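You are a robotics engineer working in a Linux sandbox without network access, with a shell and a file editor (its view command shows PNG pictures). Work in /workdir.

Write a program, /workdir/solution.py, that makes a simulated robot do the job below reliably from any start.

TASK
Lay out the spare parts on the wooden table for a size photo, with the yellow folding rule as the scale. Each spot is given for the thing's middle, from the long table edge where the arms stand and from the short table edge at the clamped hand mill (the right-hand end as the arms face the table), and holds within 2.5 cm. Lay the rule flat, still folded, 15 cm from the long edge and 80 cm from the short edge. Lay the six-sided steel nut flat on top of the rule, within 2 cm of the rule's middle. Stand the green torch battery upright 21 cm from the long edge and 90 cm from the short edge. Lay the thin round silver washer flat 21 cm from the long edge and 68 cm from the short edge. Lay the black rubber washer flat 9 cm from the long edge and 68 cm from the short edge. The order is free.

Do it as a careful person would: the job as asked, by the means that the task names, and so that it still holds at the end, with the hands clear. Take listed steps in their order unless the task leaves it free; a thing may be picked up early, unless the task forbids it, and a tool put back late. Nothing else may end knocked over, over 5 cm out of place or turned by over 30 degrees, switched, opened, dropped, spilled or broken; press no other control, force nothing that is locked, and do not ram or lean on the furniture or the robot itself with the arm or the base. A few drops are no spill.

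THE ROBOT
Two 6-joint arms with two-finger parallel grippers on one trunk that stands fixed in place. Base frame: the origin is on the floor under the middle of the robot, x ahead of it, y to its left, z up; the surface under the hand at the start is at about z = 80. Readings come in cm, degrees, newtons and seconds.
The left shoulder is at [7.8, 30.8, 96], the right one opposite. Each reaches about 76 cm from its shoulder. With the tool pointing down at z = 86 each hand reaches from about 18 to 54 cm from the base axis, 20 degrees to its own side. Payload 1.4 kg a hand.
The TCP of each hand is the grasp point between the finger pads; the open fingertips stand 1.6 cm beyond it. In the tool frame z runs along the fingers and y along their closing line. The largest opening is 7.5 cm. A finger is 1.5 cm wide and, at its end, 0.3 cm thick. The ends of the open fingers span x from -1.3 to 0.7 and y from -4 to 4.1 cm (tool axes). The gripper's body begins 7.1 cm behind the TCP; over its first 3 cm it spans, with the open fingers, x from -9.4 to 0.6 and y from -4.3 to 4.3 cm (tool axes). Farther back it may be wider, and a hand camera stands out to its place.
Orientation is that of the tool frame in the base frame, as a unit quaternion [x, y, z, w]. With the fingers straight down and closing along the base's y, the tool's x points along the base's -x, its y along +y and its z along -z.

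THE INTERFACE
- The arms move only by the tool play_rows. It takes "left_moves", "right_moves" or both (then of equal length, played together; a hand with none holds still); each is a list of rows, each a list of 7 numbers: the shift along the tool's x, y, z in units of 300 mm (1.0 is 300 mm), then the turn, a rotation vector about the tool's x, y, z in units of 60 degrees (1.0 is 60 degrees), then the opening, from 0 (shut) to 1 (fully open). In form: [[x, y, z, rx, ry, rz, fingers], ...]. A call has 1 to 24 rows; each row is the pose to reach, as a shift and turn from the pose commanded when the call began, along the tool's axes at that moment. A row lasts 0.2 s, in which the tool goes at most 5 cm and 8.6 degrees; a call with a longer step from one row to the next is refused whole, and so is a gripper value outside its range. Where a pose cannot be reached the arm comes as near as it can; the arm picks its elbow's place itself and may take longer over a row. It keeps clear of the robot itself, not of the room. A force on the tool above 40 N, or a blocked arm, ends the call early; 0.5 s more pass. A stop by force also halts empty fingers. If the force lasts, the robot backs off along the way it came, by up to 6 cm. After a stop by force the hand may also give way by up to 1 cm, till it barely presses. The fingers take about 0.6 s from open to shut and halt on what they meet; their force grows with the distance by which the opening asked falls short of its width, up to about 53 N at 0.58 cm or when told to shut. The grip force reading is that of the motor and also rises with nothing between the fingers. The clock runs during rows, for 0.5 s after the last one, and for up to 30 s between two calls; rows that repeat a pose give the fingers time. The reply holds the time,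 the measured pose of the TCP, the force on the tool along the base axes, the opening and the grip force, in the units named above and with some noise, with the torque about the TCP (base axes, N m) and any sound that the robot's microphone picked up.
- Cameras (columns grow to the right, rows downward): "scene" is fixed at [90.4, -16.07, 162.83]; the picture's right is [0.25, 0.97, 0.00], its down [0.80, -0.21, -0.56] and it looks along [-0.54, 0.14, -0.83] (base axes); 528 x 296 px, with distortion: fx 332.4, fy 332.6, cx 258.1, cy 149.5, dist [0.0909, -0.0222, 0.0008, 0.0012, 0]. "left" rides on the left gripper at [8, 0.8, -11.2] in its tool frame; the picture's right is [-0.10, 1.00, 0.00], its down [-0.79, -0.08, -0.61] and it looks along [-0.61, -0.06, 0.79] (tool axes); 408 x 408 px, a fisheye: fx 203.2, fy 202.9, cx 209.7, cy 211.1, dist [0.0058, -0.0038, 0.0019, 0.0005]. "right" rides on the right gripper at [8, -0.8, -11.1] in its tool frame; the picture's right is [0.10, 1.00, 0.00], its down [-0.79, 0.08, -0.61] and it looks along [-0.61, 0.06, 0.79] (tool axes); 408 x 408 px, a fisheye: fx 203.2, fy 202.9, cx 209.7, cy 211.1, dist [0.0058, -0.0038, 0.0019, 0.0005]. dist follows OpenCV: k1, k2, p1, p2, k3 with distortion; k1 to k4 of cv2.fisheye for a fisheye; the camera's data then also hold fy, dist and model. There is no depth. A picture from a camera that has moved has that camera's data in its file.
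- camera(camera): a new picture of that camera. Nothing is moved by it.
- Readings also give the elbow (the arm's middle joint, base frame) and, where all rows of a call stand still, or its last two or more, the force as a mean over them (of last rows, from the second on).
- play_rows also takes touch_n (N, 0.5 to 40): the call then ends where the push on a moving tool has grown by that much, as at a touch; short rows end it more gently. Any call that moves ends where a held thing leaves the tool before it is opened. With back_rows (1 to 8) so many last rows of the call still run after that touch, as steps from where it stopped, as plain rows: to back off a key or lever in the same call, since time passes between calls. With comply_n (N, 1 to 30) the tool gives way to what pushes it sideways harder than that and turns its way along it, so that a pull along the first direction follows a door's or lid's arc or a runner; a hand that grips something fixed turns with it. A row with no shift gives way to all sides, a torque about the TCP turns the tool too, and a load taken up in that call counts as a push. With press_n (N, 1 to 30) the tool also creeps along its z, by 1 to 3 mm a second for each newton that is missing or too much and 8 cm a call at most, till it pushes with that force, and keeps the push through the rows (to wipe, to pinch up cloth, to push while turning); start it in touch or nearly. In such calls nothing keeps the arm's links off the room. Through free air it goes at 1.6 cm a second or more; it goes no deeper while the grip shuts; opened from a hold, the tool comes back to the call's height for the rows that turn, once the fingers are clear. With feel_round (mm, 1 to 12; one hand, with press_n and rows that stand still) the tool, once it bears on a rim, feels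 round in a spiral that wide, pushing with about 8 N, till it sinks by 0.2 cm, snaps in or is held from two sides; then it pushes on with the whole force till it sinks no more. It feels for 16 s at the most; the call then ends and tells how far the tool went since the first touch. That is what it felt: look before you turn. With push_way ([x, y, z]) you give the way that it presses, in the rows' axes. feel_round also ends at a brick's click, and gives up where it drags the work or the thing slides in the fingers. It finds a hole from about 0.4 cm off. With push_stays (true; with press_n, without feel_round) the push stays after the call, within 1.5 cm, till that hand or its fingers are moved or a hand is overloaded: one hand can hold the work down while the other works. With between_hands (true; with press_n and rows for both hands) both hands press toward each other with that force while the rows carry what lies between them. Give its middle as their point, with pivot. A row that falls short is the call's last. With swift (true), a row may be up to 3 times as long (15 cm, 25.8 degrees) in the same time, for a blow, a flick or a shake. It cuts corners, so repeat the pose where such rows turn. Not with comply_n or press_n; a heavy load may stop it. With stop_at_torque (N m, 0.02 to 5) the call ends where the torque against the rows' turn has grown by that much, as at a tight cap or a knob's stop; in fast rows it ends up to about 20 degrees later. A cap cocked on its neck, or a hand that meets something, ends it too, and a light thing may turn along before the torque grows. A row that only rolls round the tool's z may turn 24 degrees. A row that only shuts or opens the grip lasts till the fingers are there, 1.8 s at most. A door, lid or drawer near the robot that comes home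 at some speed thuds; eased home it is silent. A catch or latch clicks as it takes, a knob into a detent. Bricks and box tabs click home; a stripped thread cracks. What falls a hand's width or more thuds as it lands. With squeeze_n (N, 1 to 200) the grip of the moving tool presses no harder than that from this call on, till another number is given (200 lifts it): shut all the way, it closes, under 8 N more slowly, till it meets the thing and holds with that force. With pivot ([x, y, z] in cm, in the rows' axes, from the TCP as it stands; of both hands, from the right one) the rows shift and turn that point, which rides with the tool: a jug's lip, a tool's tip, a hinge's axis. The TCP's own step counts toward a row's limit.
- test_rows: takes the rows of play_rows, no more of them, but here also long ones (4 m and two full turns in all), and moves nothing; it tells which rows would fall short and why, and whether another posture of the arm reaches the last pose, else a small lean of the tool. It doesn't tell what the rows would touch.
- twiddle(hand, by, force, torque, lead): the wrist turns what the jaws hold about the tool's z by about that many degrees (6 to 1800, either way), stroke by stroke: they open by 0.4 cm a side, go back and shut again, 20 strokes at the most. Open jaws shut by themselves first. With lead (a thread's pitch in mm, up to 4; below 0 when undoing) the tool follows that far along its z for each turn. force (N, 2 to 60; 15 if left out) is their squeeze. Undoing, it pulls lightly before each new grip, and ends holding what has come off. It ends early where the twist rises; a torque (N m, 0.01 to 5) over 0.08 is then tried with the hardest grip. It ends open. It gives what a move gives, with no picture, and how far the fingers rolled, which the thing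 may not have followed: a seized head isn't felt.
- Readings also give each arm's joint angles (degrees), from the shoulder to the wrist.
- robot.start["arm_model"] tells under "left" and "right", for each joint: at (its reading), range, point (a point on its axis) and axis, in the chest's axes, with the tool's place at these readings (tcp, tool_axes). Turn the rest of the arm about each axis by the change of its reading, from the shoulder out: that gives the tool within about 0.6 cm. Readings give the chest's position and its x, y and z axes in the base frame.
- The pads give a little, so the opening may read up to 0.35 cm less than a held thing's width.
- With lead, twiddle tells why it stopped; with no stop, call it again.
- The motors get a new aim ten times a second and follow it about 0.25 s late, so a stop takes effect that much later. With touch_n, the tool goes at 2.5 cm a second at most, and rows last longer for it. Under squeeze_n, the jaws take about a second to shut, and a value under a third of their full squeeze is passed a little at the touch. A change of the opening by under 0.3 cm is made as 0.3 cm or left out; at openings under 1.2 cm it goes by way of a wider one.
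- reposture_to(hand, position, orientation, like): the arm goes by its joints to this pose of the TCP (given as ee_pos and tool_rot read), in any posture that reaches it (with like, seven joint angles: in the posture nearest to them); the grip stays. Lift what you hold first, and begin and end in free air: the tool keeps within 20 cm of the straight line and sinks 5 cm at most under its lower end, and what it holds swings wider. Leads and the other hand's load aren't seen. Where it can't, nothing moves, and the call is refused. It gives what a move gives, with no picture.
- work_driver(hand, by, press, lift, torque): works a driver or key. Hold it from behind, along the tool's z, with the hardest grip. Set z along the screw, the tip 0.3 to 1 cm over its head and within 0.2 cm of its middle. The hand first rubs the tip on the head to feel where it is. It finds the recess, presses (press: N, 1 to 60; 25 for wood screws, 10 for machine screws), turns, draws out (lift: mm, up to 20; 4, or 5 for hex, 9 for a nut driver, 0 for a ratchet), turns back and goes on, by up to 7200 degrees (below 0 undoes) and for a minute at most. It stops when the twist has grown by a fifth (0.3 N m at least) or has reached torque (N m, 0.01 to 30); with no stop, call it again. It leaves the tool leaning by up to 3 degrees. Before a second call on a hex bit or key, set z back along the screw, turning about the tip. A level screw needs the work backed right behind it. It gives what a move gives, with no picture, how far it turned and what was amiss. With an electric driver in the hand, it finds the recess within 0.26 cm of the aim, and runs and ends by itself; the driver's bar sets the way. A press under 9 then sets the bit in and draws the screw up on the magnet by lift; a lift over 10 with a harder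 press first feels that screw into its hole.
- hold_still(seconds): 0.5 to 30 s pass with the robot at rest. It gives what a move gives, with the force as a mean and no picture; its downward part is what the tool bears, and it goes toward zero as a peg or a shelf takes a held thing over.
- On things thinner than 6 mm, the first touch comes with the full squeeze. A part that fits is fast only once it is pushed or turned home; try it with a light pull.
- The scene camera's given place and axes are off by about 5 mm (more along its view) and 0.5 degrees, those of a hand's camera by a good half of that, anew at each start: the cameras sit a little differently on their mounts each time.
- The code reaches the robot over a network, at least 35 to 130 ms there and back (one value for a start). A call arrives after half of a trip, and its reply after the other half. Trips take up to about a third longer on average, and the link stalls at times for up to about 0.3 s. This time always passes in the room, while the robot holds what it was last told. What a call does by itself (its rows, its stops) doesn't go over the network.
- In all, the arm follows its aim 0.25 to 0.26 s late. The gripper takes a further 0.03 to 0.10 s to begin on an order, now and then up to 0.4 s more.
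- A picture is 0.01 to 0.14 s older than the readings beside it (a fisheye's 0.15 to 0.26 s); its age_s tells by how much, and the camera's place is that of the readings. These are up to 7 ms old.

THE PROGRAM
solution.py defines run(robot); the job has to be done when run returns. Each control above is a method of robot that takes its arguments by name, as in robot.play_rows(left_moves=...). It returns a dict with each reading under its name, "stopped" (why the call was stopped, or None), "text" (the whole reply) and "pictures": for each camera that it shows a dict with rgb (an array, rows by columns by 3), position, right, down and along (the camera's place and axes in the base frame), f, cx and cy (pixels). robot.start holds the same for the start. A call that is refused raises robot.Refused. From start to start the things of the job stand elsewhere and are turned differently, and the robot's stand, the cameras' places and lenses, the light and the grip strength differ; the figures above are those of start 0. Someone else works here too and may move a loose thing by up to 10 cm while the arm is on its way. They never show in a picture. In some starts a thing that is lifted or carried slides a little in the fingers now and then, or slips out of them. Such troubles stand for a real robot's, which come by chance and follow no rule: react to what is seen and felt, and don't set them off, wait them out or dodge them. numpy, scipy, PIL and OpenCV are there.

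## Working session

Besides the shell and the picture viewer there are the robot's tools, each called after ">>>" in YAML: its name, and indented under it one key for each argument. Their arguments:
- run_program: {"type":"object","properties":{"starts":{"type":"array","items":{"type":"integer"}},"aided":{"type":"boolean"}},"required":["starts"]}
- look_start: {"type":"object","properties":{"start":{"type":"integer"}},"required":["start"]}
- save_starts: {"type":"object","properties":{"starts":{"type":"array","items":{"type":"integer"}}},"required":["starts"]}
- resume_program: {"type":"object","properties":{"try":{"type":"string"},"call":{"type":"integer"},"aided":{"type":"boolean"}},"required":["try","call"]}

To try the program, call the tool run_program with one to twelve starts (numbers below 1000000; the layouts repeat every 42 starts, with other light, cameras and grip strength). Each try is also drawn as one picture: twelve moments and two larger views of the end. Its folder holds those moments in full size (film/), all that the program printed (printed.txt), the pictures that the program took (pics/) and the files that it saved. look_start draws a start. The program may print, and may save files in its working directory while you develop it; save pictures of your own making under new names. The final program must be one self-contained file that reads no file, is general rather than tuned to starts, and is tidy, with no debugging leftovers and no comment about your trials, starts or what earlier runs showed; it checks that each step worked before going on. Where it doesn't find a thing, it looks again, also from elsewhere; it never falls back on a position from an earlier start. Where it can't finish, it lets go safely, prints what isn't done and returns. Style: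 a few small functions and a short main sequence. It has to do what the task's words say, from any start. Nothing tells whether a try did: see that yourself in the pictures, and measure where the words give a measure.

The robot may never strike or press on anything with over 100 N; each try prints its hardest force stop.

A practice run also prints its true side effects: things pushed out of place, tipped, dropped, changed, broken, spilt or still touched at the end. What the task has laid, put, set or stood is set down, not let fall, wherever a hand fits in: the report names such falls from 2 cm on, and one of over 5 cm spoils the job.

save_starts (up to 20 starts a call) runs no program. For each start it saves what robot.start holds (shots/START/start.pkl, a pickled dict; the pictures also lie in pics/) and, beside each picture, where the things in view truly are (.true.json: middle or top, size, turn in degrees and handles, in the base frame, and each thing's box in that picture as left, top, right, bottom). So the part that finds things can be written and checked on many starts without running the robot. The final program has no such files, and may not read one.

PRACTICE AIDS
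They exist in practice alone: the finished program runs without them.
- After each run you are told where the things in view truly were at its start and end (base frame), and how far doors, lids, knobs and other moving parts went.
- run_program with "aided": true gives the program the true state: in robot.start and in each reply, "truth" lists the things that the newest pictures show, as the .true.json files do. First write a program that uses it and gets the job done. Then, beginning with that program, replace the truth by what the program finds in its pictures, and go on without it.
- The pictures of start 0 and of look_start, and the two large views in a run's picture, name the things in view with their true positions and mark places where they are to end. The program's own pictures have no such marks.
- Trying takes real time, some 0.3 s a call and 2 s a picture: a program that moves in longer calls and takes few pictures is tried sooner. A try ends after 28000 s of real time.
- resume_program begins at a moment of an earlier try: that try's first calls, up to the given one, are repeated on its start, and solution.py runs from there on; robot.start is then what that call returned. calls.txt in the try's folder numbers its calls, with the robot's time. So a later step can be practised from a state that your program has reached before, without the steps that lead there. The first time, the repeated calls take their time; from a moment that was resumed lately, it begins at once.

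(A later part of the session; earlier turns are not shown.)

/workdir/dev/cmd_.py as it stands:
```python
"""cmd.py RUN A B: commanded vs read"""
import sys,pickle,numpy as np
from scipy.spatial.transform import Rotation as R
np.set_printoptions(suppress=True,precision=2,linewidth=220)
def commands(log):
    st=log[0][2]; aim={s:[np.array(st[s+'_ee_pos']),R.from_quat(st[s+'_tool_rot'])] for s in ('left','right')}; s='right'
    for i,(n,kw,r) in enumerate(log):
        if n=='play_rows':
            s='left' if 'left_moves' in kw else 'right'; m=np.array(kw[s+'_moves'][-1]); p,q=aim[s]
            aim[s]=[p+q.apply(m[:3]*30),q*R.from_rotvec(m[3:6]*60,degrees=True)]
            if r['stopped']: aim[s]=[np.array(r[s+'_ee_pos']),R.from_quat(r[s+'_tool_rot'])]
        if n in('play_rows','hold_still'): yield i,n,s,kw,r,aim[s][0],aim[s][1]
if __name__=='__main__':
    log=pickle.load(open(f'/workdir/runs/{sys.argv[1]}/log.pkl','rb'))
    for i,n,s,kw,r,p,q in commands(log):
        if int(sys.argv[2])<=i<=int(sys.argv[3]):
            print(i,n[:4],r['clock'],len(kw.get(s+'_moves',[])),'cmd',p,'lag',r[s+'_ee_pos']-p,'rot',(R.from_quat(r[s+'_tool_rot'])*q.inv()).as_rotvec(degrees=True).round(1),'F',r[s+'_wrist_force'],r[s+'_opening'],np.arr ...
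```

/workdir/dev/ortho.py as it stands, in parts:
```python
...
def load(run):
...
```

View /workdir/v/a.png

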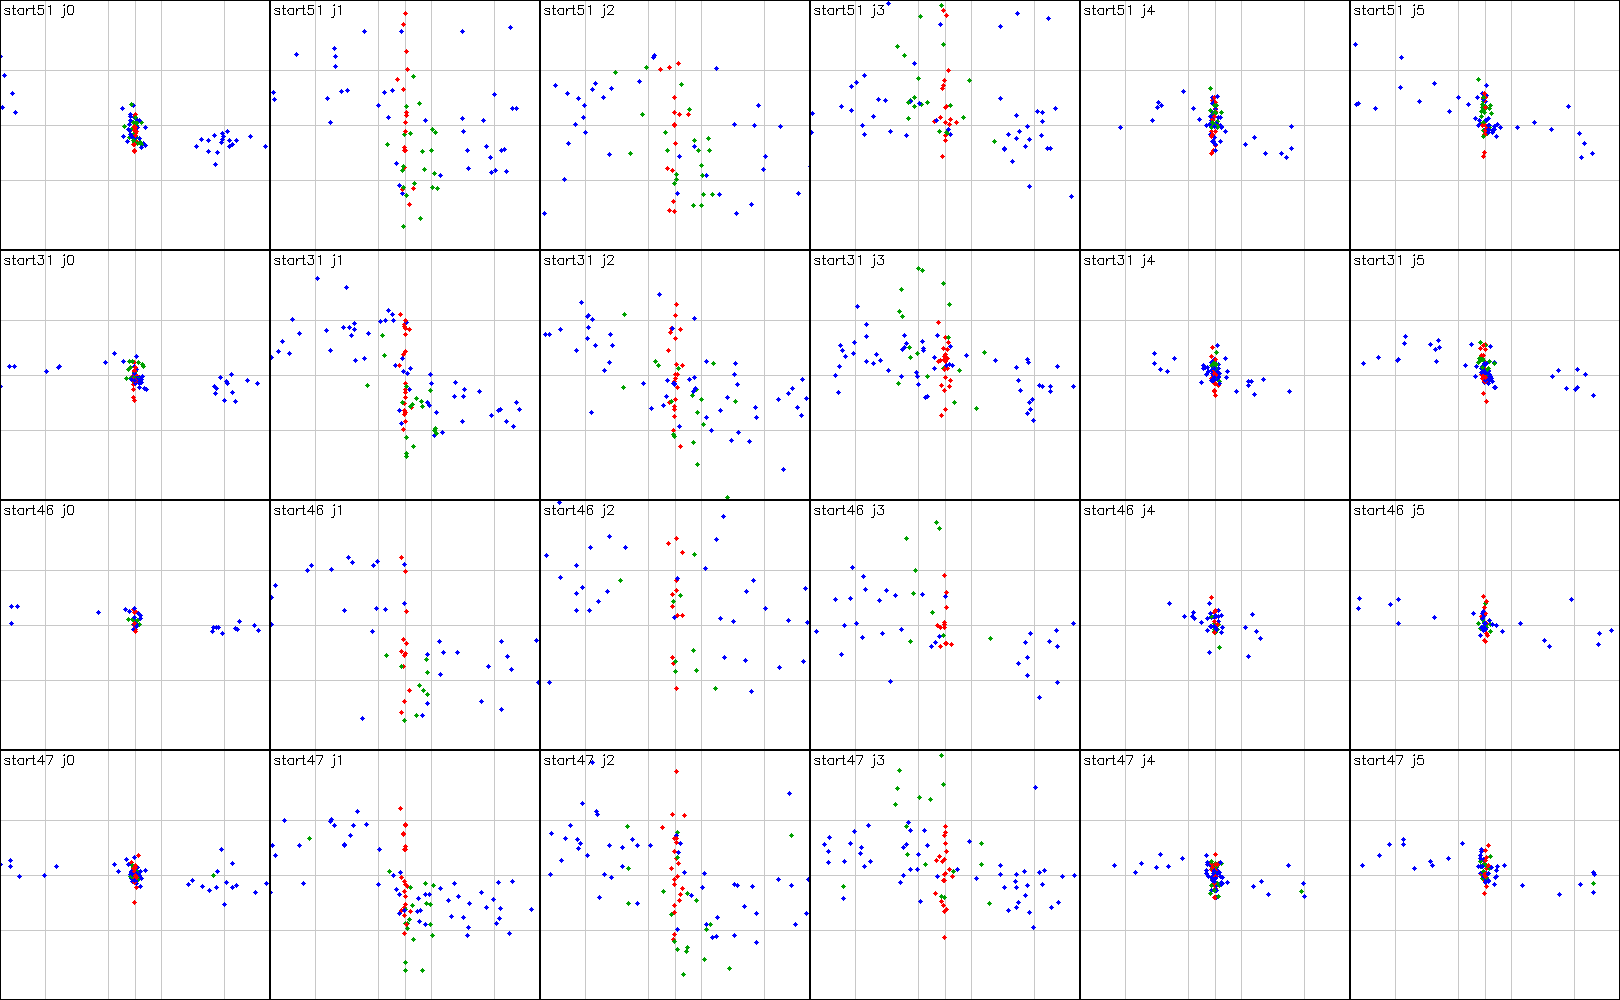

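```bash
cd /workdir/dev; cat > q_lag.py <<'E'
import pickle,numpy as np,sys
np.set_printoptions(suppress=True,precision=2,linewidth=220,floatmode='fixed',sign=' ')
out=pickle.load(open('/tmp/lag.pkl','rb'))
a=out[sys.argv[1],sys.argv[2]]; prev=None
for r in a:
    q=r[5:11]; lag=r[11:17]; cmd=q-lag
    if prev is not None and int(sys.argv[3])<=r[0]<=int(sys.argv[4]): print(int(r[0]),int(r[1]),r[2],'z %.2f'%r[3],'q',q[1:4],'dcmd',(cmd-prev[1])[1:4],'dq',(q-prev[0])[1:4],'lag',lag[1:4],'e',r[17:20],'model',r[20:23])
    prev=q,cmd
E
python q_lag.py 018_start31 right 138 176; echo; python q_lag.py 018_start51 right 159 182; echo; python q_lag.py 018_start46 left 116 135
```

```text
138 0 176.1 z 91.80 q [ 55.60  36.10  75.60] dcmd [ 59.16 -65.46  -1.78] dq [ 59.00 -66.90  -1.10] lag [ 0.27 -1.76  0.50] e [ 0.37  0.00  0.56] model [-0.00 -0.03  0.04]
139 0 177.3 z 87.24 q [ 61.00  36.40  70.60] dcmd [ 5.97 -0.86 -4.88] dq [ 5.40  0.30 -5.00] lag [-0.30 -0.61  0.38] e [ 0.13 -0.04  0.52] model [ 0.05 -0.03  0.08]
140 1 178.3 z 87.21 q [ 61.00  36.30  70.60] dcmd [ 0.02 -0.20  0.08] dq [ 0.00 -0.10  0.00] lag [-0.32 -0.51  0.29] e [ 0.13 -0.04  0.49] model [ 0.01 -0.03  0.01]
142 0 179.6 z 83.85 q [ 62.30  41.50  64.40] dcmd [ 0.98  5.91 -6.83] dq [ 1.30  5.20 -6.20] lag [ 0.00 -1.22  0.93] e [ 0.16 -0.14  0.54] model [ 0.01 -0.01  0.03]
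143 1 180.7 z 83.74 q [ 62.30  41.60  64.20] dcmd [-0.17  0.18 -0.22] dq [ 0.00  0.10 -0.20] lag [ 0.17 -1.30  0.95] e [ 0.14 -0.10  0.43] model [-0.05  0.02 -0.03]
145 0 181.6 z 82.24 q [ 62.20  45.30  61.80] dcmd [-0.90  2.82 -1.91] dq [-0.10  3.70 -2.40] lag [ 0.97 -0.41  0.46] e [-0.19 -0.28 -0.64] model [-0.03  0.00  0.02]
146 0 182.3 z 82.19 q [ 61.10  47.60  60.70] dcmd [-0.84  1.67 -0.61] dq [-1.10  2.30 -1.10] lag [ 0.71  0.21 -0.03] e [-0.24 -0.12 -0.69] model [ 0.03  0.02  0.05]
147 0 185.1 z 83.04 q [ 60.60  46.60  61.20] dcmd [-0.09  0.15 -0.25] dq [-0.50 -1.00  0.50] lag [ 0.30 -0.94  0.72] e [ 0.05  0.00  0.16] model [-0.02 -0.02  0.04]
148 0 185.9 z 83.03 q [ 60.60  46.60  61.20] dcmd [ 0.19 -0.39  0.20] dq [ 0.00  0.00  0.00] lag [ 0.11 -0.55  0.52] e [-0.00  0.00  0.15] model [-0.02 -0.02  0.03]
149 0 187.2 z 82.91 q [ 60.60  46.80  61.10] dcmd [ 0.09 -0.24  0.25] dq [ 0.00  0.20 -0.10] lag [ 0.02 -0.11  0.17] e [-0.02 -0.04  0.03] model [-0.01  0.04 -0.00]
150 0 188.8 z 87.06 q [ 59.10  40.20  69.60] dcmd [-1.78 -7.71  9.50] dq [-1.50 -6.60  8.50] lag [ 0.31  1.00 -0.83] e [-0.09  0.00 -0.70] model [-0.01 -0.02 -0.01]
151 1 189.8 z 87.08 q [ 59.10  40.20  69.60] dcmd [-0.07  0.17 -0.10] dq [ 0.00  0.00  0.00] lag [ 0.37  0.83 -0.73] e [-0.08  0.01 -0.68] model [ 0.00 -0.01  0.01]
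153 0 191.3 z 85.80 q [ 59.00  43.30  67.20] dcmd [-0.72  3.72 -3.21] dq [-0.10  3.10 -2.40] lag [ 0.99  0.21  0.08] e [-0.31  0.01 -0.91] model [-0.01  0.00  0.00]
154 1 192.3 z 85.83 q [ 59.00  43.30  67.20] dcmd [ 0.16 -0.23  0.19] dq [ 0.00  0.00  0.00] lag [ 0.83  0.44 -0.11] e [-0.30  0.02 -0.88] model [ 0.00  0.01  0.03]
156 0 193.6 z 83.56 q [ 61.50  43.50  63.30] dcmd [ 3.59  0.69 -4.28] dq [ 2.50  0.20 -3.90] lag [-0.26 -0.05  0.27] e [-0.03 -0.02  0.25] model [-0.00 -0.04 -0.05]
157 1 194.7 z 83.57 q [ 61.50  43.50  63.30] dcmd [ 0.00  0.02 -0.02] dq [ 0.00  0.00  0.00] lag [-0.26 -0.07  0.29] e [-0.03 -0.02  0.26] model [-0.00 -0.04 -0.04]
159 0 195.5 z 82.60 q [ 61.80  45.30  61.90] dcmd [-0.04  0.71 -0.70] dq [ 0.30  1.80 -1.40] lag [ 0.07  1.02 -0.41] e [-0.28 -0.15 -0.51] model [-0.04 -0.02  0.04]
160 0 196.5 z 82.65 q [ 61.80  45.20  61.30] dcmd [ 1.17 -0.55 -0.62] dq [ 0.00 -0.10 -0.60] lag [-1.10  1.47 -0.38] e [-0.21 -0.16  0.29] model [-0.01 -0.05  0.04]
161 0 197.4 z 82.57 q [ 61.90  45.20  60.50] dcmd [-0.12  1.23 -1.00] dq [ 0.10  0.00 -0.80] lag [-0.89  0.24 -0.18] e [ 0.20 -0.09  0.66] model [ 0.03 -0.05  0.04]
162 0 198.4 z 81.96 q [ 61.00  48.20  58.30] dcmd [-1.59  3.72 -2.22] dq [-0.90  3.00 -2.20] lag [-0.19 -0.48 -0.16] e [ 0.35 -0.04  0.38] model [-0.01 -0.01 -0.02]
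163 0 199.2 z 82.09 q [ 61.40  47.20  59.10] dcmd [ 1.28 -2.57  1.26] dq [ 0.40 -1.00  0.80] lag [-1.07  1.09 -0.62] e [ 0.03 -0.07  0.43] model [-0.02  0.00  0.02]
164 0 201.3 z 82.05 q [ 62.30  45.50  60.50] dcmd [ 0.04 -0.12  0.10] dq [ 0.90 -1.70  1.40] lag [-0.21 -0.48  0.68] e [-0.00 -0.09  0.39] model [-0.02  0.01 -0.00]
165 0 202.6 z 84.79 q [ 63.10  37.90  66.80] dcmd [ 1.63 -9.15  7.67] dq [ 0.80 -7.60  6.30] lag [-1.04  1.07 -0.69] e [ 0.10 -0.13  0.43] model [ 0.03 -0.05  0.07]
166 0 204.0 z 83.28 q [ 56.60  53.60  59.50] dcmd [-9.29 18.48 -9.24] dq [-6.50 15.70 -7.30] lag [ 1.75 -1.71  1.24] e [-0.04 -0.19 -0.69] model [-0.01 -0.03  0.02]
167 0 205.4 z 84.62 q [ 53.00  57.30  59.40] dcmd [-3.44  3.19  0.80] dq [-3.60  3.70 -0.10] lag [ 1.59 -1.20  0.35] e [ 0.21 -0.19 -0.76] model [ 0.06  0.01  0.04]
168 0 206.7 z 84.70 q [ 52.00  59.00  59.40] dcmd [-0.41  0.74  0.15] dq [-1.00  1.70  0.00] lag [ 0.99 -0.24  0.20] e [-0.04 -0.24 -0.69] model [ 0.06 -0.02  0.05]
169 1 207.8 z 84.69 q [ 51.90  59.20  59.30] dcmd [-0.02  0.02 -0.01] dq [-0.10  0.20 -0.10] lag [ 0.91 -0.06  0.11] e [-0.15 -0.13 -0.70] model [ 0.03  0.03  0.05]
171 0 208.8 z 84.23 q [ 51.60  60.80  58.10] dcmd [-0.57  2.18 -1.67] dq [-0.30  1.60 -1.20] lag [ 1.18 -0.64  0.58] e [-0.12 -0.12 -0.66] model [ 0.06 -0.00  0.05]
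172 0 209.5 z 84.15 q [ 51.10  61.80  57.50] dcmd [-0.41  0.65 -0.34] dq [-0.50  1.00 -0.60] lag [ 1.09 -0.30  0.32] e [-0.16 -0.14 -0.74] model [-0.03 -0.00  0.00]
173 0 210.7 z 84.19 q [ 51.00  61.90  57.40] dcmd [ 0.03 -0.04  0.04] dq [-0.10  0.10 -0.10] lag [ 0.96 -0.16  0.18] e [-0.16 -0.11 -0.70] model [-0.03  0.00  0.01]
174 0 211.8 z 87.83 q [ 50.60  54.30  65.20] dcmd [ 1.24 -8.84  8.60] dq [-0.40 -7.60  7.80] lag [-0.68  1.09 -0.63] e [-0.07 -0.10  0.07] model [-0.05  0.01  0.00]
175 1 212.9 z 87.83 q [ 50.60  54.30  65.20] dcmd [ 0.00  0.00  0.00] dq [ 0.00  0.00  0.00] lag [-0.68  1.09 -0.63] e [-0.07 -0.10  0.07] model [-0.05  0.01  0.00]

159 1 209.6 z 86.98 q [  20.80  106.30   28.90] dcmd [ 0.00 -0.05 -0.05] dq [ 0.00  0.00 -0.10] lag [-0.12 -1.40  0.72] e [ 0.54  0.07  0.71] model [-0.03  0.01  0.01]
161 0 211.0 z 83.47 q [  24.40  109.90   21.80] dcmd [ 3.36  3.80 -7.27] dq [ 3.60  3.60 -7.10] lag [ 0.11 -1.60  0.89] e [ 0.58  0.24  0.60] model [ 0.03 -0.02 -0.02]
162 1 212.0 z 83.42 q [  24.50  109.90   21.70] dcmd [ 0.03 -0.03 -0.01] dq [ 0.10  0.00 -0.10] lag [ 0.18 -1.57  0.80] e [ 0.58  0.26  0.55] model [ 0.01 -0.01 -0.01]
164 0 213.0 z 82.49 q [  24.50  112.30   19.90] dcmd [-0.44  2.08 -1.42] dq [ 0.00  2.40 -1.80] lag [ 0.62 -1.26  0.42] e [ 0.45  0.21  0.13] model [ 0.02 -0.04  0.01]
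165 0 213.8 z 82.41 q [  24.70  112.40   18.90] dcmd [ 0.75  0.10 -0.96] dq [ 0.20  0.10 -1.00] lag [ 0.08 -1.25  0.38] e [ 0.57  0.31  0.49] model [-0.01  0.00  0.01]
166 0 214.8 z 81.64 q [  25.50  113.20   17.40] dcmd [ 0.49  1.00 -1.52] dq [ 0.80  0.80 -1.50] lag [ 0.39 -1.45  0.40] e [ 0.63  0.30  0.37] model [ 0.01 -0.00 -0.01]
167 0 215.6 z 81.59 q [  26.20  112.00   18.70] dcmd [ 1.22 -2.13  0.89] dq [ 0.70 -1.20  1.30] lag [-0.13 -0.53  0.81] e [ 0.04  0.01  0.25] model [-0.05  0.02 -0.02]
168 0 217.8 z 81.59 q [  26.70  111.60   17.80] dcmd [ 0.04  0.06  0.05] dq [ 0.50 -0.40 -0.90] lag [ 0.33 -0.99 -0.14] e [ 0.56  0.30  0.25] model [ 0.03 -0.02  0.03]
169 0 219.0 z 83.19 q [  26.30  107.70   23.00] dcmd [-1.77 -4.35  5.30] dq [-0.40 -3.90  5.20] lag [ 1.70 -0.54 -0.24] e [ 0.04  0.07 -0.88] model [ 0.01 -0.03  0.04]
170 0 220.4 z 83.73 q [ 31.50  98.20  26.40] dcmd [ 6.82 -9.90  3.60] dq [ 5.20 -9.50  3.40] lag [ 0.08 -0.14 -0.44] e [ 0.29 -0.04  0.06] model [ 0.03 -0.01  0.00]
171 0 221.8 z 84.96 q [ 41.90  77.60  37.90] dcmd [  9.92 -19.75  10.81] dq [ 10.40 -20.60  11.50] lag [ 0.56 -1.00  0.25] e [ 0.51 -0.27  0.02] model [-0.03 -0.07 -0.01]
172 0 223.2 z 85.31 q [ 59.70  44.30  55.20] dcmd [ 16.59 -30.18  15.61] dq [ 17.80 -33.30  17.30] lag [ 1.77 -4.12  1.94] e [ 0.65  0.09  0.35] model [ 0.01 -0.06  0.02]
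173 1 224.3 z 85.36 q [ 59.70  44.20  55.30] dcmd [-0.05  0.09  0.05] dq [ 0.00 -0.10  0.10] lag [ 1.83 -4.31  1.99] e [ 0.69  0.12  0.40] model [ 0.05 -0.03  0.03]
175 0 225.3 z 84.70 q [ 63.40  38.50  57.30] dcmd [ 2.94 -4.52  1.44] dq [ 3.70 -5.70  2.00] lag [ 2.58 -5.49  2.55] e [ 0.61  0.25  0.24] model [ 0.00  0.00 -0.01]
176 0 226.3 z 83.53 q [ 62.00  43.90  53.70] dcmd [-2.10  5.57 -3.26] dq [-1.40  5.40 -3.60] lag [ 3.28 -5.66  2.21] e [ 0.83  0.25 -0.28] model [ 0.02 -0.02  0.04]
177 0 227.1 z 84.40 q [ 63.80  38.60  56.40] dcmd [ 3.38 -6.50  3.12] dq [ 1.80 -5.30  2.70] lag [ 1.70 -4.46  1.79] e [ 0.65  0.34  0.59] model [-0.02  0.05  0.04]
178 0 228.7 z 84.42 q [ 63.70  38.70  56.30] dcmd [-0.10  0.15 -0.14] dq [-0.10  0.10 -0.10] lag [ 1.71 -4.51  1.83] e [ 0.66  0.33  0.61] model [-0.01 -0.00  0.01]
179 0 229.9 z 86.94 q [ 63.40  33.40  62.00] dcmd [-1.48 -5.10  5.50] dq [-0.30 -5.30  5.70] lag [ 2.89 -4.71  2.03] e [ 0.40  0.14 -0.42] model [-0.02 -0.03 -0.04]
180 1 231.0 z 86.94 q [ 63.50  33.40  62.00] dcmd [ 0.04  0.11 -0.05] dq [ 0.10  0.00  0.00] lag [ 2.94 -4.81  2.08] e [ 0.41  0.14 -0.42] model [ 0.02 -0.03  0.05]
182 0 232.3 z 90.19 q [ 57.10  38.10  63.50] dcmd [-5.93  3.13  3.09] dq [-6.40  4.70  1.50] lag [ 2.47 -3.24  0.49] e [ 0.54  0.41 -0.60] model [-0.01  0.01 -0.02]

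116 0 157.0 z 90.09 q [ 56.30  39.00  82.40] dcmd [-3.74 -2.53  7.70] dq [-4.70 -1.30  6.80] lag [ 0.27  1.41 -0.91] e [-0.10  0.12 -0.80] model [-0.00 -0.04  0.02]
117 0 158.9 z 92.51 q [ 52.40  41.00  67.20] dcmd [ -1.92   1.85 -15.58] dq [ -3.90   2.00 -15.20] lag [-1.71  1.56 -0.53] e [-0.24 -0.19  0.73] model [-0.00 -0.04 -0.03]
118 1 160.0 z 92.53 q [ 52.40  41.00  67.20] dcmd [-0.11  0.24 -0.14] dq [ 0.00  0.00  0.00] lag [-1.60  1.32 -0.39] e [-0.21 -0.11  0.75] model [ 0.01 -0.05 -0.01]
120 0 161.6 z 88.91 q [ 59.00  36.90  65.50] dcmd [ 6.40 -4.38 -2.01] dq [ 6.60 -4.10 -1.70] lag [-1.40  1.60 -0.08] e [-0.39 -0.11  0.46] model [-0.01 -0.07  0.02]
121 1 162.7 z 88.92 q [ 59.00  36.90  65.50] dcmd [-0.01  0.04 -0.03] dq [ 0.00  0.00  0.00] lag [-1.39  1.57 -0.05] e [-0.39 -0.11  0.47] model [-0.01 -0.07  0.03]
123 0 164.3 z 85.60 q [ 59.80  43.00  57.60] dcmd [ 0.84  6.85 -7.73] dq [ 0.80  6.10 -7.90] lag [-1.43  0.81 -0.22] e [-0.02 -0.22  0.90] model [ 0.03 -0.07 -0.01]
124 0 165.5 z 83.32 q [ 59.80  48.10  53.70] dcmd [-1.32  5.30 -3.96] dq [ 0.00  5.10 -3.90] lag [-0.11  0.61 -0.16] e [-0.21 -0.16 -0.19] model [ 0.03  0.02  0.03]
125 0 166.3 z 82.78 q [ 59.50  49.70  53.00] dcmd [-0.69  1.18 -0.46] dq [-0.30  1.60 -0.70] lag [ 0.28  1.03 -0.40] e [-0.38 -0.01 -0.73] model [ 0.01 -0.05 -0.02]
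126 0 168.4 z 82.76 q [ 59.60  49.60  53.00] dcmd [-0.01  0.09 -0.19] dq [ 0.10 -0.10  0.00] lag [ 0.39  0.85 -0.21] e [-0.40 -0.02 -0.75] model [-0.03 -0.06 -0.00]
127 0 169.4 z 86.00 q [ 59.80  41.80  60.50] dcmd [ 1.50 -8.37  7.89] dq [ 0.20 -7.80  7.50] lag [-0.91  1.42 -0.60] e [-0.18 -0.09  0.15] model [-0.01 -0.01 -0.03]
128 0 170.8 z 84.46 q [ 50.60  62.40  49.80] dcmd [-11.19  21.93 -11.78] dq [ -9.20  20.60 -10.70] lag [ 1.08  0.09  0.48] e [-0.42  0.24 -0.98] model [-0.03 -0.06 -0.00]
129 0 172.3 z 84.45 q [ 44.80  72.80  45.40] dcmd [-5.73 10.19 -4.36] dq [-5.80 10.40 -4.40] lag [ 1.01  0.30  0.44] e [-0.49  0.25 -0.97] model [ 0.01 -0.05  0.00]
130 0 173.1 z 83.75 q [ 43.90  76.00  43.00] dcmd [-1.04  3.43 -2.50] dq [-0.90  3.20 -2.40] lag [ 1.15  0.07  0.53] e [-0.48  0.18 -0.97] model [-0.02 -0.01 -0.01]
131 0 173.9 z 83.79 q [ 42.60  78.20  42.20] dcmd [-1.23  2.14 -0.81] dq [-1.30  2.20 -0.80] lag [ 1.08  0.13  0.55] e [-0.49  0.20 -0.93] model [ 0.04 -0.04  0.00]
132 0 175.1 z 83.77 q [ 42.60  78.20  42.20] dcmd [-0.02 -0.01  0.03] dq [ 0.00  0.00  0.00] lag [ 1.10  0.13  0.52] e [-0.49  0.19 -0.95] model [ 0.05 -0.03 -0.02]
133 0 177.0 z 90.71 q [ 40.70  65.40  57.50] dcmd [ -1.10 -13.24  16.12] dq [ -1.90 -12.80  15.30] lag [ 0.30  0.57 -0.30] e [-0.14  0.06 -0.50] model [ 0.02 -0.05  0.01]
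134 1 178.1 z 90.77 q [ 40.70  65.30  57.50] dcmd [ 0.07 -0.09  0.03] dq [ 0.00 -0.10  0.00] lag [ 0.24  0.56 -0.33] e [-0.12  0.04 -0.44] model [-0.01 -0.08  0.02]
```

```bash
cd /workdir/dev; cat > r_lag.py <<'E'
import pickle,numpy as np,sys
np.set_printoptions(suppress=True,precision=2,linewidth=220,floatmode='fixed',sign=' ')
out=pickle.load(open('/tmp/lag.pkl','rb'))
for k,a in out.items():
    if not k[0].startswith('018'): continue
    a=a[a[:,3]>82.3]; e=a[:,17:20]; n=len(a)
    print(k,n,*[np.median(x,0) for x in np.array_split(e,5)])
log=pickle.load(open('/workdir/runs/018_start51/log.pkl','rb'))
print({k:v for k,v in log[0][2].items() if 'pos' in k or 'rot' in k})
for i,(n,kw,r) in enumerate(log):
    if n=='play_rows' and ('short' in r['text'] or 'reach' in r['text']): print(i,r['text'][:300])
print(log[1][2]['text'])
E
python r_lag.py; python cmd_.py 018_start51 1 60 | grep -v hold | cut -c1-120
```

```text
('018_start28', 'left') 49 [-0.16 -0.08  0.08] [-0.03 -0.10  0.38] [ 0.09  0.14 -0.02] [-0.00  0.08  0.30] [ 0.05 -0.02  0.02]
('018_start28', 'right') 68 [-0.26 -0.11  0.07] [ 0.02 -0.03  0.34] [ 0.01  0.13  0.09] [ 0.03 -0.01  0.48] [ 0.10  0.01  0.38]
('018_start31', 'left') 50 [-0.08  0.06  0.10] [-0.03  0.06  0.45] [ 0.09  0.09 -0.01] [-0.06  0.02  0.09] [ 0.00  0.06  0.20]
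('018_start31', 'right') 74 [-0.18 -0.08 -0.01] [-0.12 -0.13  0.25] [ 0.13 -0.04  0.20] [-0.03 -0.02  0.15] [-0.07 -0.10 -0.39]
('018_start45', 'left') 50 [-0.06 -0.11  0.19] [ 0.02  0.11  0.43] [-0.00  0.10  0.01] [-0.12  0.18  0.07] [-0.13  0.19 -0.36]
('018_start45', 'right') 74 [ 0.10  0.05  0.14] [-0.03  0.00  0.44] [ 0.12 -0.10  0.45] [ 0.13 -0.10  0.51] [ 0.13 -0.03  0.18]
('018_start46', 'left') 45 [-0.27  0.01  0.02] [ 0.16 -0.07  0.61] [-0.21  0.03  0.10] [-0.39 -0.09 -0.19] [-0.37  0.18 -0.44]
('018_start46', 'right') 68 [-0.18 -0.15 -0.03] [-0.06 -0.03  0.15] [ 0.02 -0.07  0.26] [ 0.02 -0.07  0.30] [-0.08  0.03  0.27]
('018_start47', 'left') 49 [-0.20  0.03 -0.13] [ 0.08  0.18  0.48] [ 0.04  0.22 -0.21] [-0.11  0.22  0.28] [-0.12  0.09  0.34]
('018_start47', 'right') 71 [ 0.08 -0.04 -0.22] [ 0.13  0.02  0.36] [-0.07 -0.07  0.38] [-0.14 -0.03  0.12] [-0.10  0.02  0.22]
('018_start48', 'left') 49 [-0.09  0.11  0.01] [ 0.14  0.17  0.35] [-0.04  0.00 -0.22] [-0.09  0.05  0.18] [-0.04  0.04  0.07]
('018_start48', 'right') 64 [-0.13 -0.05  0.11] [-0.04 -0.20 -0.11] [-0.09 -0.10  0.44] [-0.20 -0.09 -0.17] [-0.06 -0.09 -0.18]
('018_start50', 'left') 53 [-0.20  0.18  0.12] [ 0.21  0.12  0.54] [ 0.08  0.05  0.41] [-0.04  0.14  0.14] [ 0.05  0.04  0.20]
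('018_start50', 'right') 66 [ 0.06  0.01  0.18] [ 0.03 -0.11  0.11] [ 0.03 -0.03  0.24] [ 0.24 -0.09  0.31] [ 0.02 -0.04 -0.09]
('018_start51', 'left') 61 [-0.07  0.02  0.37] [ 0.08  0.06  0.01] [ 0.02  0.07  0.31] [ 0.02  0.14  0.16] [ 0.11 -0.02 -0.09]
('018_start51', 'right') 65 [-0.12 -0.14  0.09] [ 0.02 -0.22  0.10] [ 0.02 -0.03  0.29] [ 0.45  0.07  0.08] [ 0.65  0.25  0.24]
('018_start57', 'left') 50 [-0.27  0.16  0.11] [ 0.06 -0.06  0.42] [ 0.10  0.05  0.02] [-0.05  0.12  0.10] [ 0.00  0.12  0.22]
('018_start57', 'right') 69 [-0.18 -0.14 -0.01] [ 0.01 -0.09  0.20] [ 0.05  0.01  0.37] [ 0.05 -0.08 -0.04] [-0.10  0.03  0.26]
('018_start70', 'left') 54 [-0.21  0.11  0.05] [-0.05 -0.04  0.28] [ 0.07  0.10  0.51] [-0.10  0.05  0.22] [-0.04 -0.04 -0.56]
('018_start70', 'right') 68 [-0.20 -0.06 -0.03] [ 0.08 -0.03  0.31] [ 0.07 -0.07  0.13] [ 0.00  0.14  0.34] [-0.06  0.03  0.05]
{'left_ee_pos': [26.95, 45.16, 101.52], 'left_tool_rot': [-0.001, 1.0, 0.005, -0.001], 'right_ee_pos': [29.74, -14.95, 101.73], 'right_tool_rot': [-0.002, 1.0, 0.003, -0.001], 'chest position': [0.0, -0.0, 96.0]}
clock: 1.3
left_ee_pos: [27.9, 34.24, 99.81]
left_tool_rot: [0.001, 1.0, 0.0, -0.003]
left_wrist_force: [4.4, 1.0, 1.2]
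left_torque: [-0.03, 0.06, -0.04]
left_opening: 7.5
left_finger_force: 0.0
left_joint angles: [-9.1, -0.8, 0.0, 101.3, 79.9, 90.1, -9.1]
left_elbow: [7.58, 30.31, 122.38]
right_ee_pos: [29.74, -14.96, 101.73]
right_tool_rot: [-0.001, 1.0, 0.003, -0.001]
right_wrist_force: [0.1, -0.3, -0.4]
right_torque: [0.02, -0.03, 0.0]
right_opening: 7.5
right_finger_force: 0.0
right_joint angles: [28.0, 10.9, 0.0, 84.2, 84.9, 89.7, 27.8]
right_elbow: [12.19, -26.71, 121.9]
left joints allow a turn about the tool's z of: [110.0, -130.0]
chest position: [0.0, -0.0, 96.0]
chest axes: [[1.0, 0.0, 0.0], [0.0, 1.0, 0.0], [0.0, 0.0, 1.0]]
1 play 1.3 3 cmd [ 27.99  34.   100.  ] lag [-0.09  0.24 -0.19] rot [-0.   0.3 -0.1] F [4.4, 1.0, 1.2] 7.5 [ -0.8 101.3 
2 play 3.5 8 cmd [ 35.77 -47.    99.  ] lag [-0.6  -0.02  0.38] rot [-0.4  0.1 -0.2] F [-4.7, 2.6, -2.7] 2.53 [19.7 77.6
5 play 5.6 2 cmd [ 37.77 -42.    95.  ] lag [-0.19 -0.12 -0.01] rot [0.5 0.2 0.1] F [5.1, -2.5, 2.3] 2.53 [15.3 93.1 62.
8 play 8.4 5 cmd [ 44.77 -36.    93.  ] lag [-0.18 -0.29  0.09] rot [-0.3 -0.1 -0.7] F [-0.2, -1.6, -0.1] 2.01 [27.2 81.
11 play 11.2 4 cmd [ 56.77 -29.    92.  ] lag [-0.12 -0.14  0.49] rot [-0.  -0.1 -0.1] F [3.7, 0.2, 1.0] 7.5 [40.8 62.6 
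14 play 13.9 5 cmd [ 37.77 -24.    91.  ] lag [ 0.47  0.13 -0.25] rot [ 0.2  0.2 -0.5] F [6.7, 0.3, 0.9] 4.01 [23.6 92.6
17 play 16.7 5 cmd [ 51.77 -12.    94.  ] lag [ 0.2  -0.22  0.5 ] rot [-0.2 -0.3 -0.4] F [-13.0, -5.7, -4.2] 1.99 [43.4 
20 play 19.8 7 cmd [39.77 -6.   97.  ] lag [ 0.32 -0.17 -0.58] rot [-0.4  0.7  0.2] F [4.3, 1.6, -0.7] 7.5 [39.4 54.5 83
23 play 23.0 7 cmd [ 28.01 -34.   100.  ] lag [0.38 0.01 0.1 ] rot [-0.5 -0.3 -0.3] F [3.7, 0.1, 2.9] 7.5 [ -0.6 100.3  
24 play 24.4 4 cmd [43.77 36.   97.  ] lag [-0.3   0.08  0.3 ] rot [ 0.4 -0.1 -0.6] F [-1.3, 0.2, -0.8] 1.99 [24.4 75.7 
27 play 27.0 4 cmd [55.77 25.   94.  ] lag [-0.14 -0.2   0.65] rot [ 0.2 -0.2  0.6] F [-11.8, 1.4, -3.3] 7.47 [38.7 61.3
30 play 30.0 6 cmd [38.77 20.   94.  ] lag [ 0.39  0.   -0.15] rot [0.3 0.4 0.1] F [7.7, -0.8, 2.4] 3.97 [25.8 82.3 72.4
33 play 33.4 8 cmd [47.77  8.   93.  ] lag [0.15 0.09 0.63] rot [ 0.1 -0.4  0.7] F [-10.8, 5.7, -3.6] 1.98 [43.4 54.1 67
36 play 35.7 3 cmd [38.35  2.36 96.75] lag [-0.02 -0.17  0.38] rot [-0.4 -0.4 -0.1] F [-8.4, 6.6, -4.3] 7.49 [43.8 45.2 
39 play 69.1 8 cmd [27.96 33.84 99.76] lag [ 0.47 -0.28 -0.24] rot [-0.  -0.3  0.2] F [3.0, 0.0, 0.9] 7.49 [ -1.9 102.7 
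40 play 71.7 9 cmd [ 51.58 -20.95  90.91] lag [ 0.04 -0.32  0.13] rot [-0.3 -0.4 -0.2] F [-12.0, -1.3, -3.4] 4.5 [52.3 4
41 play 72.9 3 cmd [ 53.91 -20.51  85.92] lag [-0.18 -0.3   0.5 ] rot [-0.3  0.  -0.2] F [-11.3, -1.5, -1.9] 4.5 [60.9 3
44 play 75.3 3 cmd [ 53.88 -20.34  82.52] lag [ 0.17 -0.32  0.87] rot [-0.  -0.9 -0.1] F [0.4, -0.2, 2.0] 4.5 [60.7 46.5
47 play 77.4 1 cmd [ 53.68 -20.01  81.85] lag [-0.07 -0.39  0.45] rot [-0.2 -0.3 -0.2] F [-1.8, -1.2, 0.7] 4.5 [60.6 49.
48 play 78.2 1 cmd [ 53.93 -19.95  81.51] lag [-0.08 -0.37  0.49] rot [-0.2 -0.3 -0.2] F [-14.7, -2.7, -0.3] 4.5 [61.6 4
49 play 79.4 3 cmd [ 53.93 -19.96  80.53] lag [-0.   -0.23  1.08] rot [-0.2 -0.3 -0.2] F [2.5, -0.2, 3.9] 4.5 [62.  48. 
50 play 80.4 2 cmd [ 53.86 -20.11  80.12] lag [ 0.08 -0.12  1.48] rot [-0.2 -0.4 -0.2] F [5.7, 0.0, 5.8] 4.5 [61.9 48.3 
51 play 83.4 2 cmd [ 53.86 -20.11  80.12] lag [-0.14 -0.24  1.47] rot [-0.2 -0.   0. ] F [-3.0, -2.1, 4.1] 1.65 [61.8 48
52 play 84.6 3 cmd [ 54.11 -20.27  83.42] lag [ 0.   -0.08  0.25] rot [ 0.1 -0.3 -0.1] F [0.7, -0.3, -0.5] 1.63 [62.1 43
53 play 86.7 7 cmd [ 49.08 -15.22  83.01] lag [ 0.04 -0.21 -0.58] rot [-0.2  0.6 -0.6] F [13.0, 2.6, -1.2] 1.63 [58.9 52
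54 play 88.7 7 cmd [ 44.29 -10.02  82.98] lag [ 0.02 -0.21 -0.57] rot [-0.4  0.8 -0.7] F [7.4, 3.6, -0.7] 1.63 [54.  61.
55 play 89.5 1 cmd [ 44.25 -10.05  82.35] lag [-0.09 -0.21 -0.42] rot [-0.4  0.8 -0.7] F [5.3, 2.0, -0.3] 1.63 [53.9 62.
56 play 90.5 2 cmd [44.35 -9.83 81.7 ] lag [ 0.03 -0.23  0.15] rot [-0.   0.2 -0.5] F [0.4, 0.0, 1.1] 1.63 [54.  62.8 63
57 play 91.5 2 cmd [44.23 -9.82 81.25] lag [ 0.33 -0.07  0.41] rot [ 0.2 -0.5 -0.5] F [8.4, 3.5, 2.4] 1.63 [53.9 63.2 62
58 play 92.3 1 cmd [44.56 -9.89 81.36] lag [ 0.04 -0.15  0.29] rot [ 0.  -0.2 -0.5] F [-8.3, -4.4, 0.1] 1.63 [54.2 62.8 
59 play 93.5 2 cmd [44.56 -9.89 81.36] lag [ 0.18 -0.06  0.3 ] rot [ 0.1 -0.3 -0.4] F [-5.1, -2.6, 0.7] 3.34 [54.7 61.9 
60 play 94.9 4 cmd [45.08 -9.77 85.35] lag [-0.23 -0.2  -0.67] rot [-0.5  0.8  0. ] F [-0.4, 0.1, -1.9] 3.34 [54.7 55.1 
```

```bash
cd /workdir/dev; python cmd_.py 018_start51 60 160 | grep -v hold | cut -c1-100 | awk '{print}' | head -80; python - <<'E'
import pickle
log=pickle.load(open('/workdir/runs/018_start51/log.pkl','rb'))
print(log[104][2]['text'])
E
```

```text
60 play 94.9 4 cmd [45.08 -9.77 85.35] lag [-0.23 -0.2  -0.67] rot [-0.5  0.8  0. ] F [-0.4, 0.1, -1
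63 play 98.0 2 cmd [ 44.36 -10.28  90.88] lag [-0.08 -0.22 -0.27] rot [-0.3  0.6 -0.1] F [-9.3, -3.8
64 play 99.6 5 cmd [ 42.01 -29.57  90.75] lag [ 0.08  0.07 -0.27] rot [-0.2  0.3 -0.4] F [5.4, 0.7, 
65 play 100.8 3 cmd [ 42.03 -29.56  85.71] lag [ 0.02 -0.03  0.45] rot [-0.3 -0.5 -0.4] F [2.2, -0.4
68 play 103.2 3 cmd [ 42.04 -29.66  82.32] lag [0.18 0.04 0.29] rot [-0.2 -0.6 -0.4] F [-0.2, 1.1, 2
71 play 105.2 1 cmd [ 41.79 -29.74  82.37] lag [0.19 0.02 0.08] rot [-0.2 -0.2 -0.4] F [1.1, 0.7, -0
72 play 106.2 2 cmd [ 41.78 -29.71  81.62] lag [ 0.26 -0.02  0.39] rot [-0.2 -0.6 -0.3] F [0.8, 0.2,
73 play 107.4 3 cmd [ 41.72 -29.68  80.57] lag [ 0.31 -0.04  0.98] rot [-0.2 -0.6 -0.4] F [0.2, 1.2,
74 play 108.4 2 cmd [ 41.66 -29.65  80.07] lag [ 0.37 -0.04  1.45] rot [-0.1 -0.6 -0.4] F [0.3, 0.6,
75 play 112.0 2 cmd [ 41.66 -29.65  80.07] lag [ 0.58 -0.01  1.45] rot [-0.1 -1.4 -0.3] F [-0.4, 0.4
76 play 113.2 3 cmd [ 42.64 -29.66  83.36] lag [-0.54  0.02 -0.65] rot [-0.2  1.2  0.1] F [-4.1, -0.
77 play 114.4 3 cmd [ 45.53 -24.78  82.98] lag [-0.05 -0.11  0.11] rot [ 0.1 -0.2 -0.1] F [-7.6, -1.
78 play 115.8 4 cmd [ 49.1  -19.87  83.  ] lag [ 0.1  -0.19  0.42] rot [ 0.1 -0.4 -0.3] F [-5.3, -1.
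79 play 117.2 4 cmd [ 52.67 -14.95  83.02] lag [-0.04 -0.26  0.4 ] rot [ 0.1 -0.3 -0.7] F [-10.2, -4
80 play 118.6 4 cmd [ 56.26 -10.01  83.04] lag [ 0.08 -0.38  0.41] rot [ 0.1 -0.3 -0.7] F [-13.9, -4
81 play 119.4 1 cmd [56.51 -9.92 82.39] lag [-0.03 -0.23  0.44] rot [ 0.1 -0.2 -0.3] F [-4.5, -2.4, 
82 play 120.4 2 cmd [56.54 -9.68 81.61] lag [ 0.06 -0.36  0.57] rot [ 0.  -0.2 -0.3] F [-7.7, -4.2, 
83 play 121.4 2 cmd [56.45 -9.55 81.03] lag [ 0.23 -0.26  0.79] rot [ 0.2 -0.5 -0.2] F [0.6, 0.1, 1.
84 play 122.2 1 cmd [56.29 -9.66 80.8 ] lag [ 0.41 -0.14  0.91] rot [ 0.2 -0.8 -0.2] F [6.4, 2.2, 3.
85 play 122.9 1 cmd [56.7  -9.8  81.41] lag [-0.08 -0.06  0.35] rot [ 0.1 -0.2 -0.1] F [-10.1, -4.9,
86 play 124.2 2 cmd [56.7  -9.8  81.41] lag [-0.07 -0.07  0.38] rot [-0.1 -0.2 -0.2] F [-7.3, -2.8, 
87 play 125.6 4 cmd [ 56.03 -10.11  85.24] lag [-0.36 -0.16 -1.12] rot [-0.4  1.1  0.1] F [-2.5, -1.
90 play 128.4 3 cmd [ 53.85 -10.99  90.82] lag [-0.08  0.01 -0.98] rot [-0.3  0.5 -0. ] F [0.7, -0.6
91 play 130.9 9 cmd [ 28.04 -33.72  99.79] lag [ 0.43  0.28 -0.15] rot [ 0.2 -0.1 -0.1] F [4.3, 1.5,
92 play 132.9 7 cmd [49.63 17.76 90.99] lag [-0.15  0.1   0.37] rot [ 0.1 -0.5  0.6] F [-9.6, 2.6, -
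93 play 133.9 2 cmd [49.64 17.76 87.33] lag [ 0.09 -0.03  0.69] rot [ 0.1 -0.6  0.7] F [-0.3, -0.5, 
96 play 136.4 3 cmd [49.45 17.67 83.94] lag [0.19 0.06 0.67] rot [ 0.  -0.6  0.6] F [-2.2, 0.0, 2.0]
99 play 138.7 2 cmd [49.29 17.62 82.22] lag [0.29 0.11 0.54] rot [ 0.  -0.6  0.4] F [0.1, 0.2, 1.1] 
100 play 139.7 2 cmd [49.19 17.57 81.6 ] lag [0.29 0.13 0.51] rot [ 0.  -0.6  0.3] F [0.4, 0.3, 2.0]
101 play 140.9 3 cmd [49.19 17.54 80.68] lag [0.39 0.15 1.16] rot [ 0.  -0.7  0.4] F [-0.6, 0.6, 4.9
102 play 141.9 2 cmd [49.1  17.54 80.29] lag [0.48 0.14 1.54] rot [ 0.1 -0.6  0.1] F [2.4, 0.8, 6.1]
103 play 144.2 2 cmd [49.1  17.54 80.29] lag [ 0.41 -0.13  1.5 ] rot [-0.7 -1.2  0.2] F [1.5, -0.9, 
104 play 146.7 4 cmd [49.61 17.5  83.8 ] lag [0. 0. 0.] rot [0. 0. 0.] F [-0.6, 0.3, 0.1] 0.0 [42.5 
105 play 147.5 1 cmd [49.61 17.5  83.8 ] lag [0.   0.01 0.01] rot [0. 0. 0.] F [0.9, -0.8, 0.0] 0.0 
106 play 148.7 2 cmd [49.61 17.5  83.8 ] lag [0.   0.02 0.01] rot [0. 0. 0.] F [-0.5, 0.3, -0.2] 4.2
107 play 149.9 3 cmd [49.98 17.41 86.74] lag [-0.26  0.16 -0.69] rot [0.4 1.  0. ] F [-0.5, -0.2, -1
110 play 152.3 1 cmd [49.21 17.32 87.33] lag [ 0.09  0.19 -0.27] rot [ 0.1  0.4 -0.1] F [9.2, -2.6, 
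113 play 154.8 3 cmd [49.16 17.13 83.94] lag [0.33 0.1  0.83] rot [-0.4 -0.8 -0.2] F [0.4, 1.1, 2.2]
116 play 157.2 2 cmd [48.88 17.15 82.06] lag [0.34 0.06 0.73] rot [-0.3 -0.7  0.4] F [3.5, -1.1, 1.3
117 play 158.2 2 cmd [48.89 17.19 81.41] lag [0.4  0.04 0.82] rot [-0.3 -0.8  0.2] F [-1.2, 0.8, 1.5
118 play 159.4 3 cmd [48.83 17.21 80.38] lag [0.43 0.   1.43] rot [-0.3 -0.8  0.2] F [3.4, -0.8, 6.1
119 play 160.3 1 cmd [48.8  17.24 80.29] lag [0.48 0.06 1.55] rot [-0.3 -1.   0.4] F [6.5, -1.0, 5.5
120 play 162.6 2 cmd [48.8  17.24 80.29] lag [ 0.47 -0.18  1.53] rot [-0.7 -1.1  0.1] F [3.7, -0.2, 
121 play 164.1 4 cmd [49.64 16.95 84.5 ] lag [-0.59  0.09 -0.94] rot [ 0.3  1.5 -0.1] F [7.1, -1.0, 
122 play 165.5 4 cmd [49.47  9.25 84.1 ] lag [ 0.01 -0.01  0.35] rot [-0.6 -0.5 -0.1] F [-7.4, 3.5, 
123 play 166.9 4 cmd [49.71  1.26 84.12] lag [0.03 0.08 0.33] rot [-0.1  0.2 -0.2] F [-11.6, 8.2, -1
124 play 167.9 2 cmd [49.84  1.21 82.65] lag [ 0.18 -0.05  0.68] rot [-0.3 -0.1 -0.1] F [0.7, 0.5, 1
125 play 168.9 2 cmd [49.66  1.26 81.62] lag [0.16 0.02 0.46] rot [-0.3  0.1 -0.2] F [9.3, -6.2, 2.4
126 play 169.8 1 cmd [49.69  1.19 81.38] lag [0.09 0.11 0.62] rot [-0.3  0.1 -0.2] F [-4.4, 3.2, -0.
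127 play 170.6 1 cmd [49.78  1.3  81.7 ] lag [ 0.12 -0.04  0.34] rot [-0.3  0.1 -0.2] F [-10.1, 7.0,
128 play 171.8 2 cmd [49.78  1.3  81.7 ] lag [0.26 0.21 0.38] rot [ 0.3 -0.7  0.1] F [-1.0, 0.7, 1.2
129 play 173.3 5 cmd [48.76  2.32 86.89] lag [-0.12  0.15 -0.82] rot [0.7 0.7 0.2] F [-2.3, 1.0, -1.
132 play 176.3 2 cmd [47.91  2.94 91.01] lag [ 0.17 -0.07  0.29] rot [ 0.1 -0.6 -0.1] F [-5.3, 5.1, 
133 play 178.4 8 cmd [44.34 35.83 91.82] lag [-0.07 -0.04 -0.43] rot [0.  0.6 0.3] F [6.2, 1.0, 0.0]
136 play 180.8 3 cmd [44.37 35.54 88.42] lag [0.2  0.18 0.54] rot [ 0.3 -0.5  0.2] F [0.3, 0.9, 1.2]
139 play 183.4 4 cmd [44.18 35.16 84.59] lag [0.22 0.15 0.53] rot [ 0.2 -0.5  0.1] F [-1.0, -0.1, 1.
140 play 184.4 2 cmd [44.15 35.2  83.85] lag [0.27 0.13 0.53] rot [ 0.2 -0.5  0.1] F [1.4, 0.1, 1.4]
141 play 185.4 2 cmd [44.12 35.22 83.42] lag [0.25 0.13 0.62] rot [ 0.2 -0.7  0.1] F [-1.0, 0.6, 1.3
142 play 186.2 1 cmd [44.37 35.35 83.74] lag [-0.11  0.02  0.1 ] rot [ 0.  -0.2  0.1] F [-4.6, -1.0,
143 play 188.7 2 cmd [44.37 35.35 83.74] lag [-0.1   0.03  0.11] rot [ 0.1 -0.2  0.2] F [-3.2, 0.3, 
144 play 189.7 2 cmd [44.66 35.43 85.83] lag [-0.36 -0.05 -0.75] rot [-0.3  1.4 -0.1] F [-2.3, -1.0,
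145 play 191.1 4 cmd [47.21 29.34 85.44] lag [-0.12  0.13 -0.02] rot [ 0.   0.2 -0.1] F [-8.4, 0.8, 
146 play 192.5 4 cmd [50.03 23.34 85.46] lag [-0.23  0.18 -0.03] rot [0.2 0.2 0.2] F [-9.2, 1.6, -1.
147 play 193.9 4 cmd [52.85 17.36 85.48] lag [-0.06  0.36 -0.1 ] rot [0.3 0.1 0.7] F [-10.0, 3.1, -1
148 play 195.3 4 cmd [55.67 11.39 85.5 ] lag [0.11 0.21 0.22] rot [ 0.3 -0.1  0.6] F [-12.1, 4.6, -1
149 play 196.1 1 cmd [55.58 11.43 84.8 ] lag [0.07 0.18 0.2 ] rot [0.4 0.3 0.5] F [1.8, -0.8, 0.5] 3
150 play 197.1 2 cmd [55.51 11.24 84.15] lag [-0.01  0.36 -0.01] rot [0.5 0.4 0.5] F [0.3, -1.1, 0.6
151 play 197.9 1 cmd [55.5  11.6  84.15] lag [ 0.1   0.25 -0.02] rot [0.5 0.1 0.5] F [11.4, -5.0, 0.
152 play 199.1 2 cmd [55.5  11.6  84.15] lag [-0.14  0.24 -0.44] rot [0.5 0.5 0.2] F [4.8, -1.9, -0.
153 play 200.9 6 cmd [54.81 12.04 91.28] lag [ 0.12 -0.04 -0.15] rot [-0.  -0.3 -0.1] F [-0.9, 0.0, 
156 play 205.5 9 cmd [27.96 33.84 99.76] lag [ 0.15 -0.33  0.03] rot [ 0.1 -0.1  0.2] F [5.6, 0.4, 2
157 play 207.3 6 cmd [ 44.28 -19.1   90.75] lag [ 0.21 -0.08  0.08] rot [ 0.1  0.  -0.7] F [-3.7, -1
158 play 208.5 3 cmd [ 44.29 -19.09  86.27] lag [0.55 0.07 0.73] rot [ 0.3 -0.7 -0.7] F [-0.5, -0.9,
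clock: 146.7
left_ee_pos: [49.61, 17.5, 83.8]
left_tool_rot: [0.21, 0.97, -0.03, 0.116]
left_wrist_force: [-0.6, 0.3, 0.1]
left_torque: [-0.02, 0.02, 0.0]
left_opening: 0.0
left_finger_force: 41.9
left_joint angles: [15.9, 42.5, 0.0, 78.0, 46.0, 87.5, -8.3]
left_elbow: [25.1, 24.62, 115.5]
right_ee_pos: [28.43, -33.44, 99.61]
right_tool_rot: [-0.017, 1.0, 0.008, -0.003]
right_wrist_force: [-0.5, 0.7, -0.5]
right_torque: [-0.01, -0.05, 0.03]
right_opening: 3.9
right_finger_force: 0.1
right_joint angles: [-7.5, 0.0, 0.0, 101.0, 79.4, 89.2, -9.4]
right_elbow: [8.0, -30.29, 122.39]
left joints allow a turn about the tool's z of: [110.0, -130.0]
chest position: [0.0, -0.0, 96.0]
chest axes: [[1.0, 0.0, 0.0], [0.0, 1.0, 0.0], [0.0, 0.0, 1.0]]
stopped in row 4 (left hand): the held thing left the tool; the commanded pose is now the measured one
```

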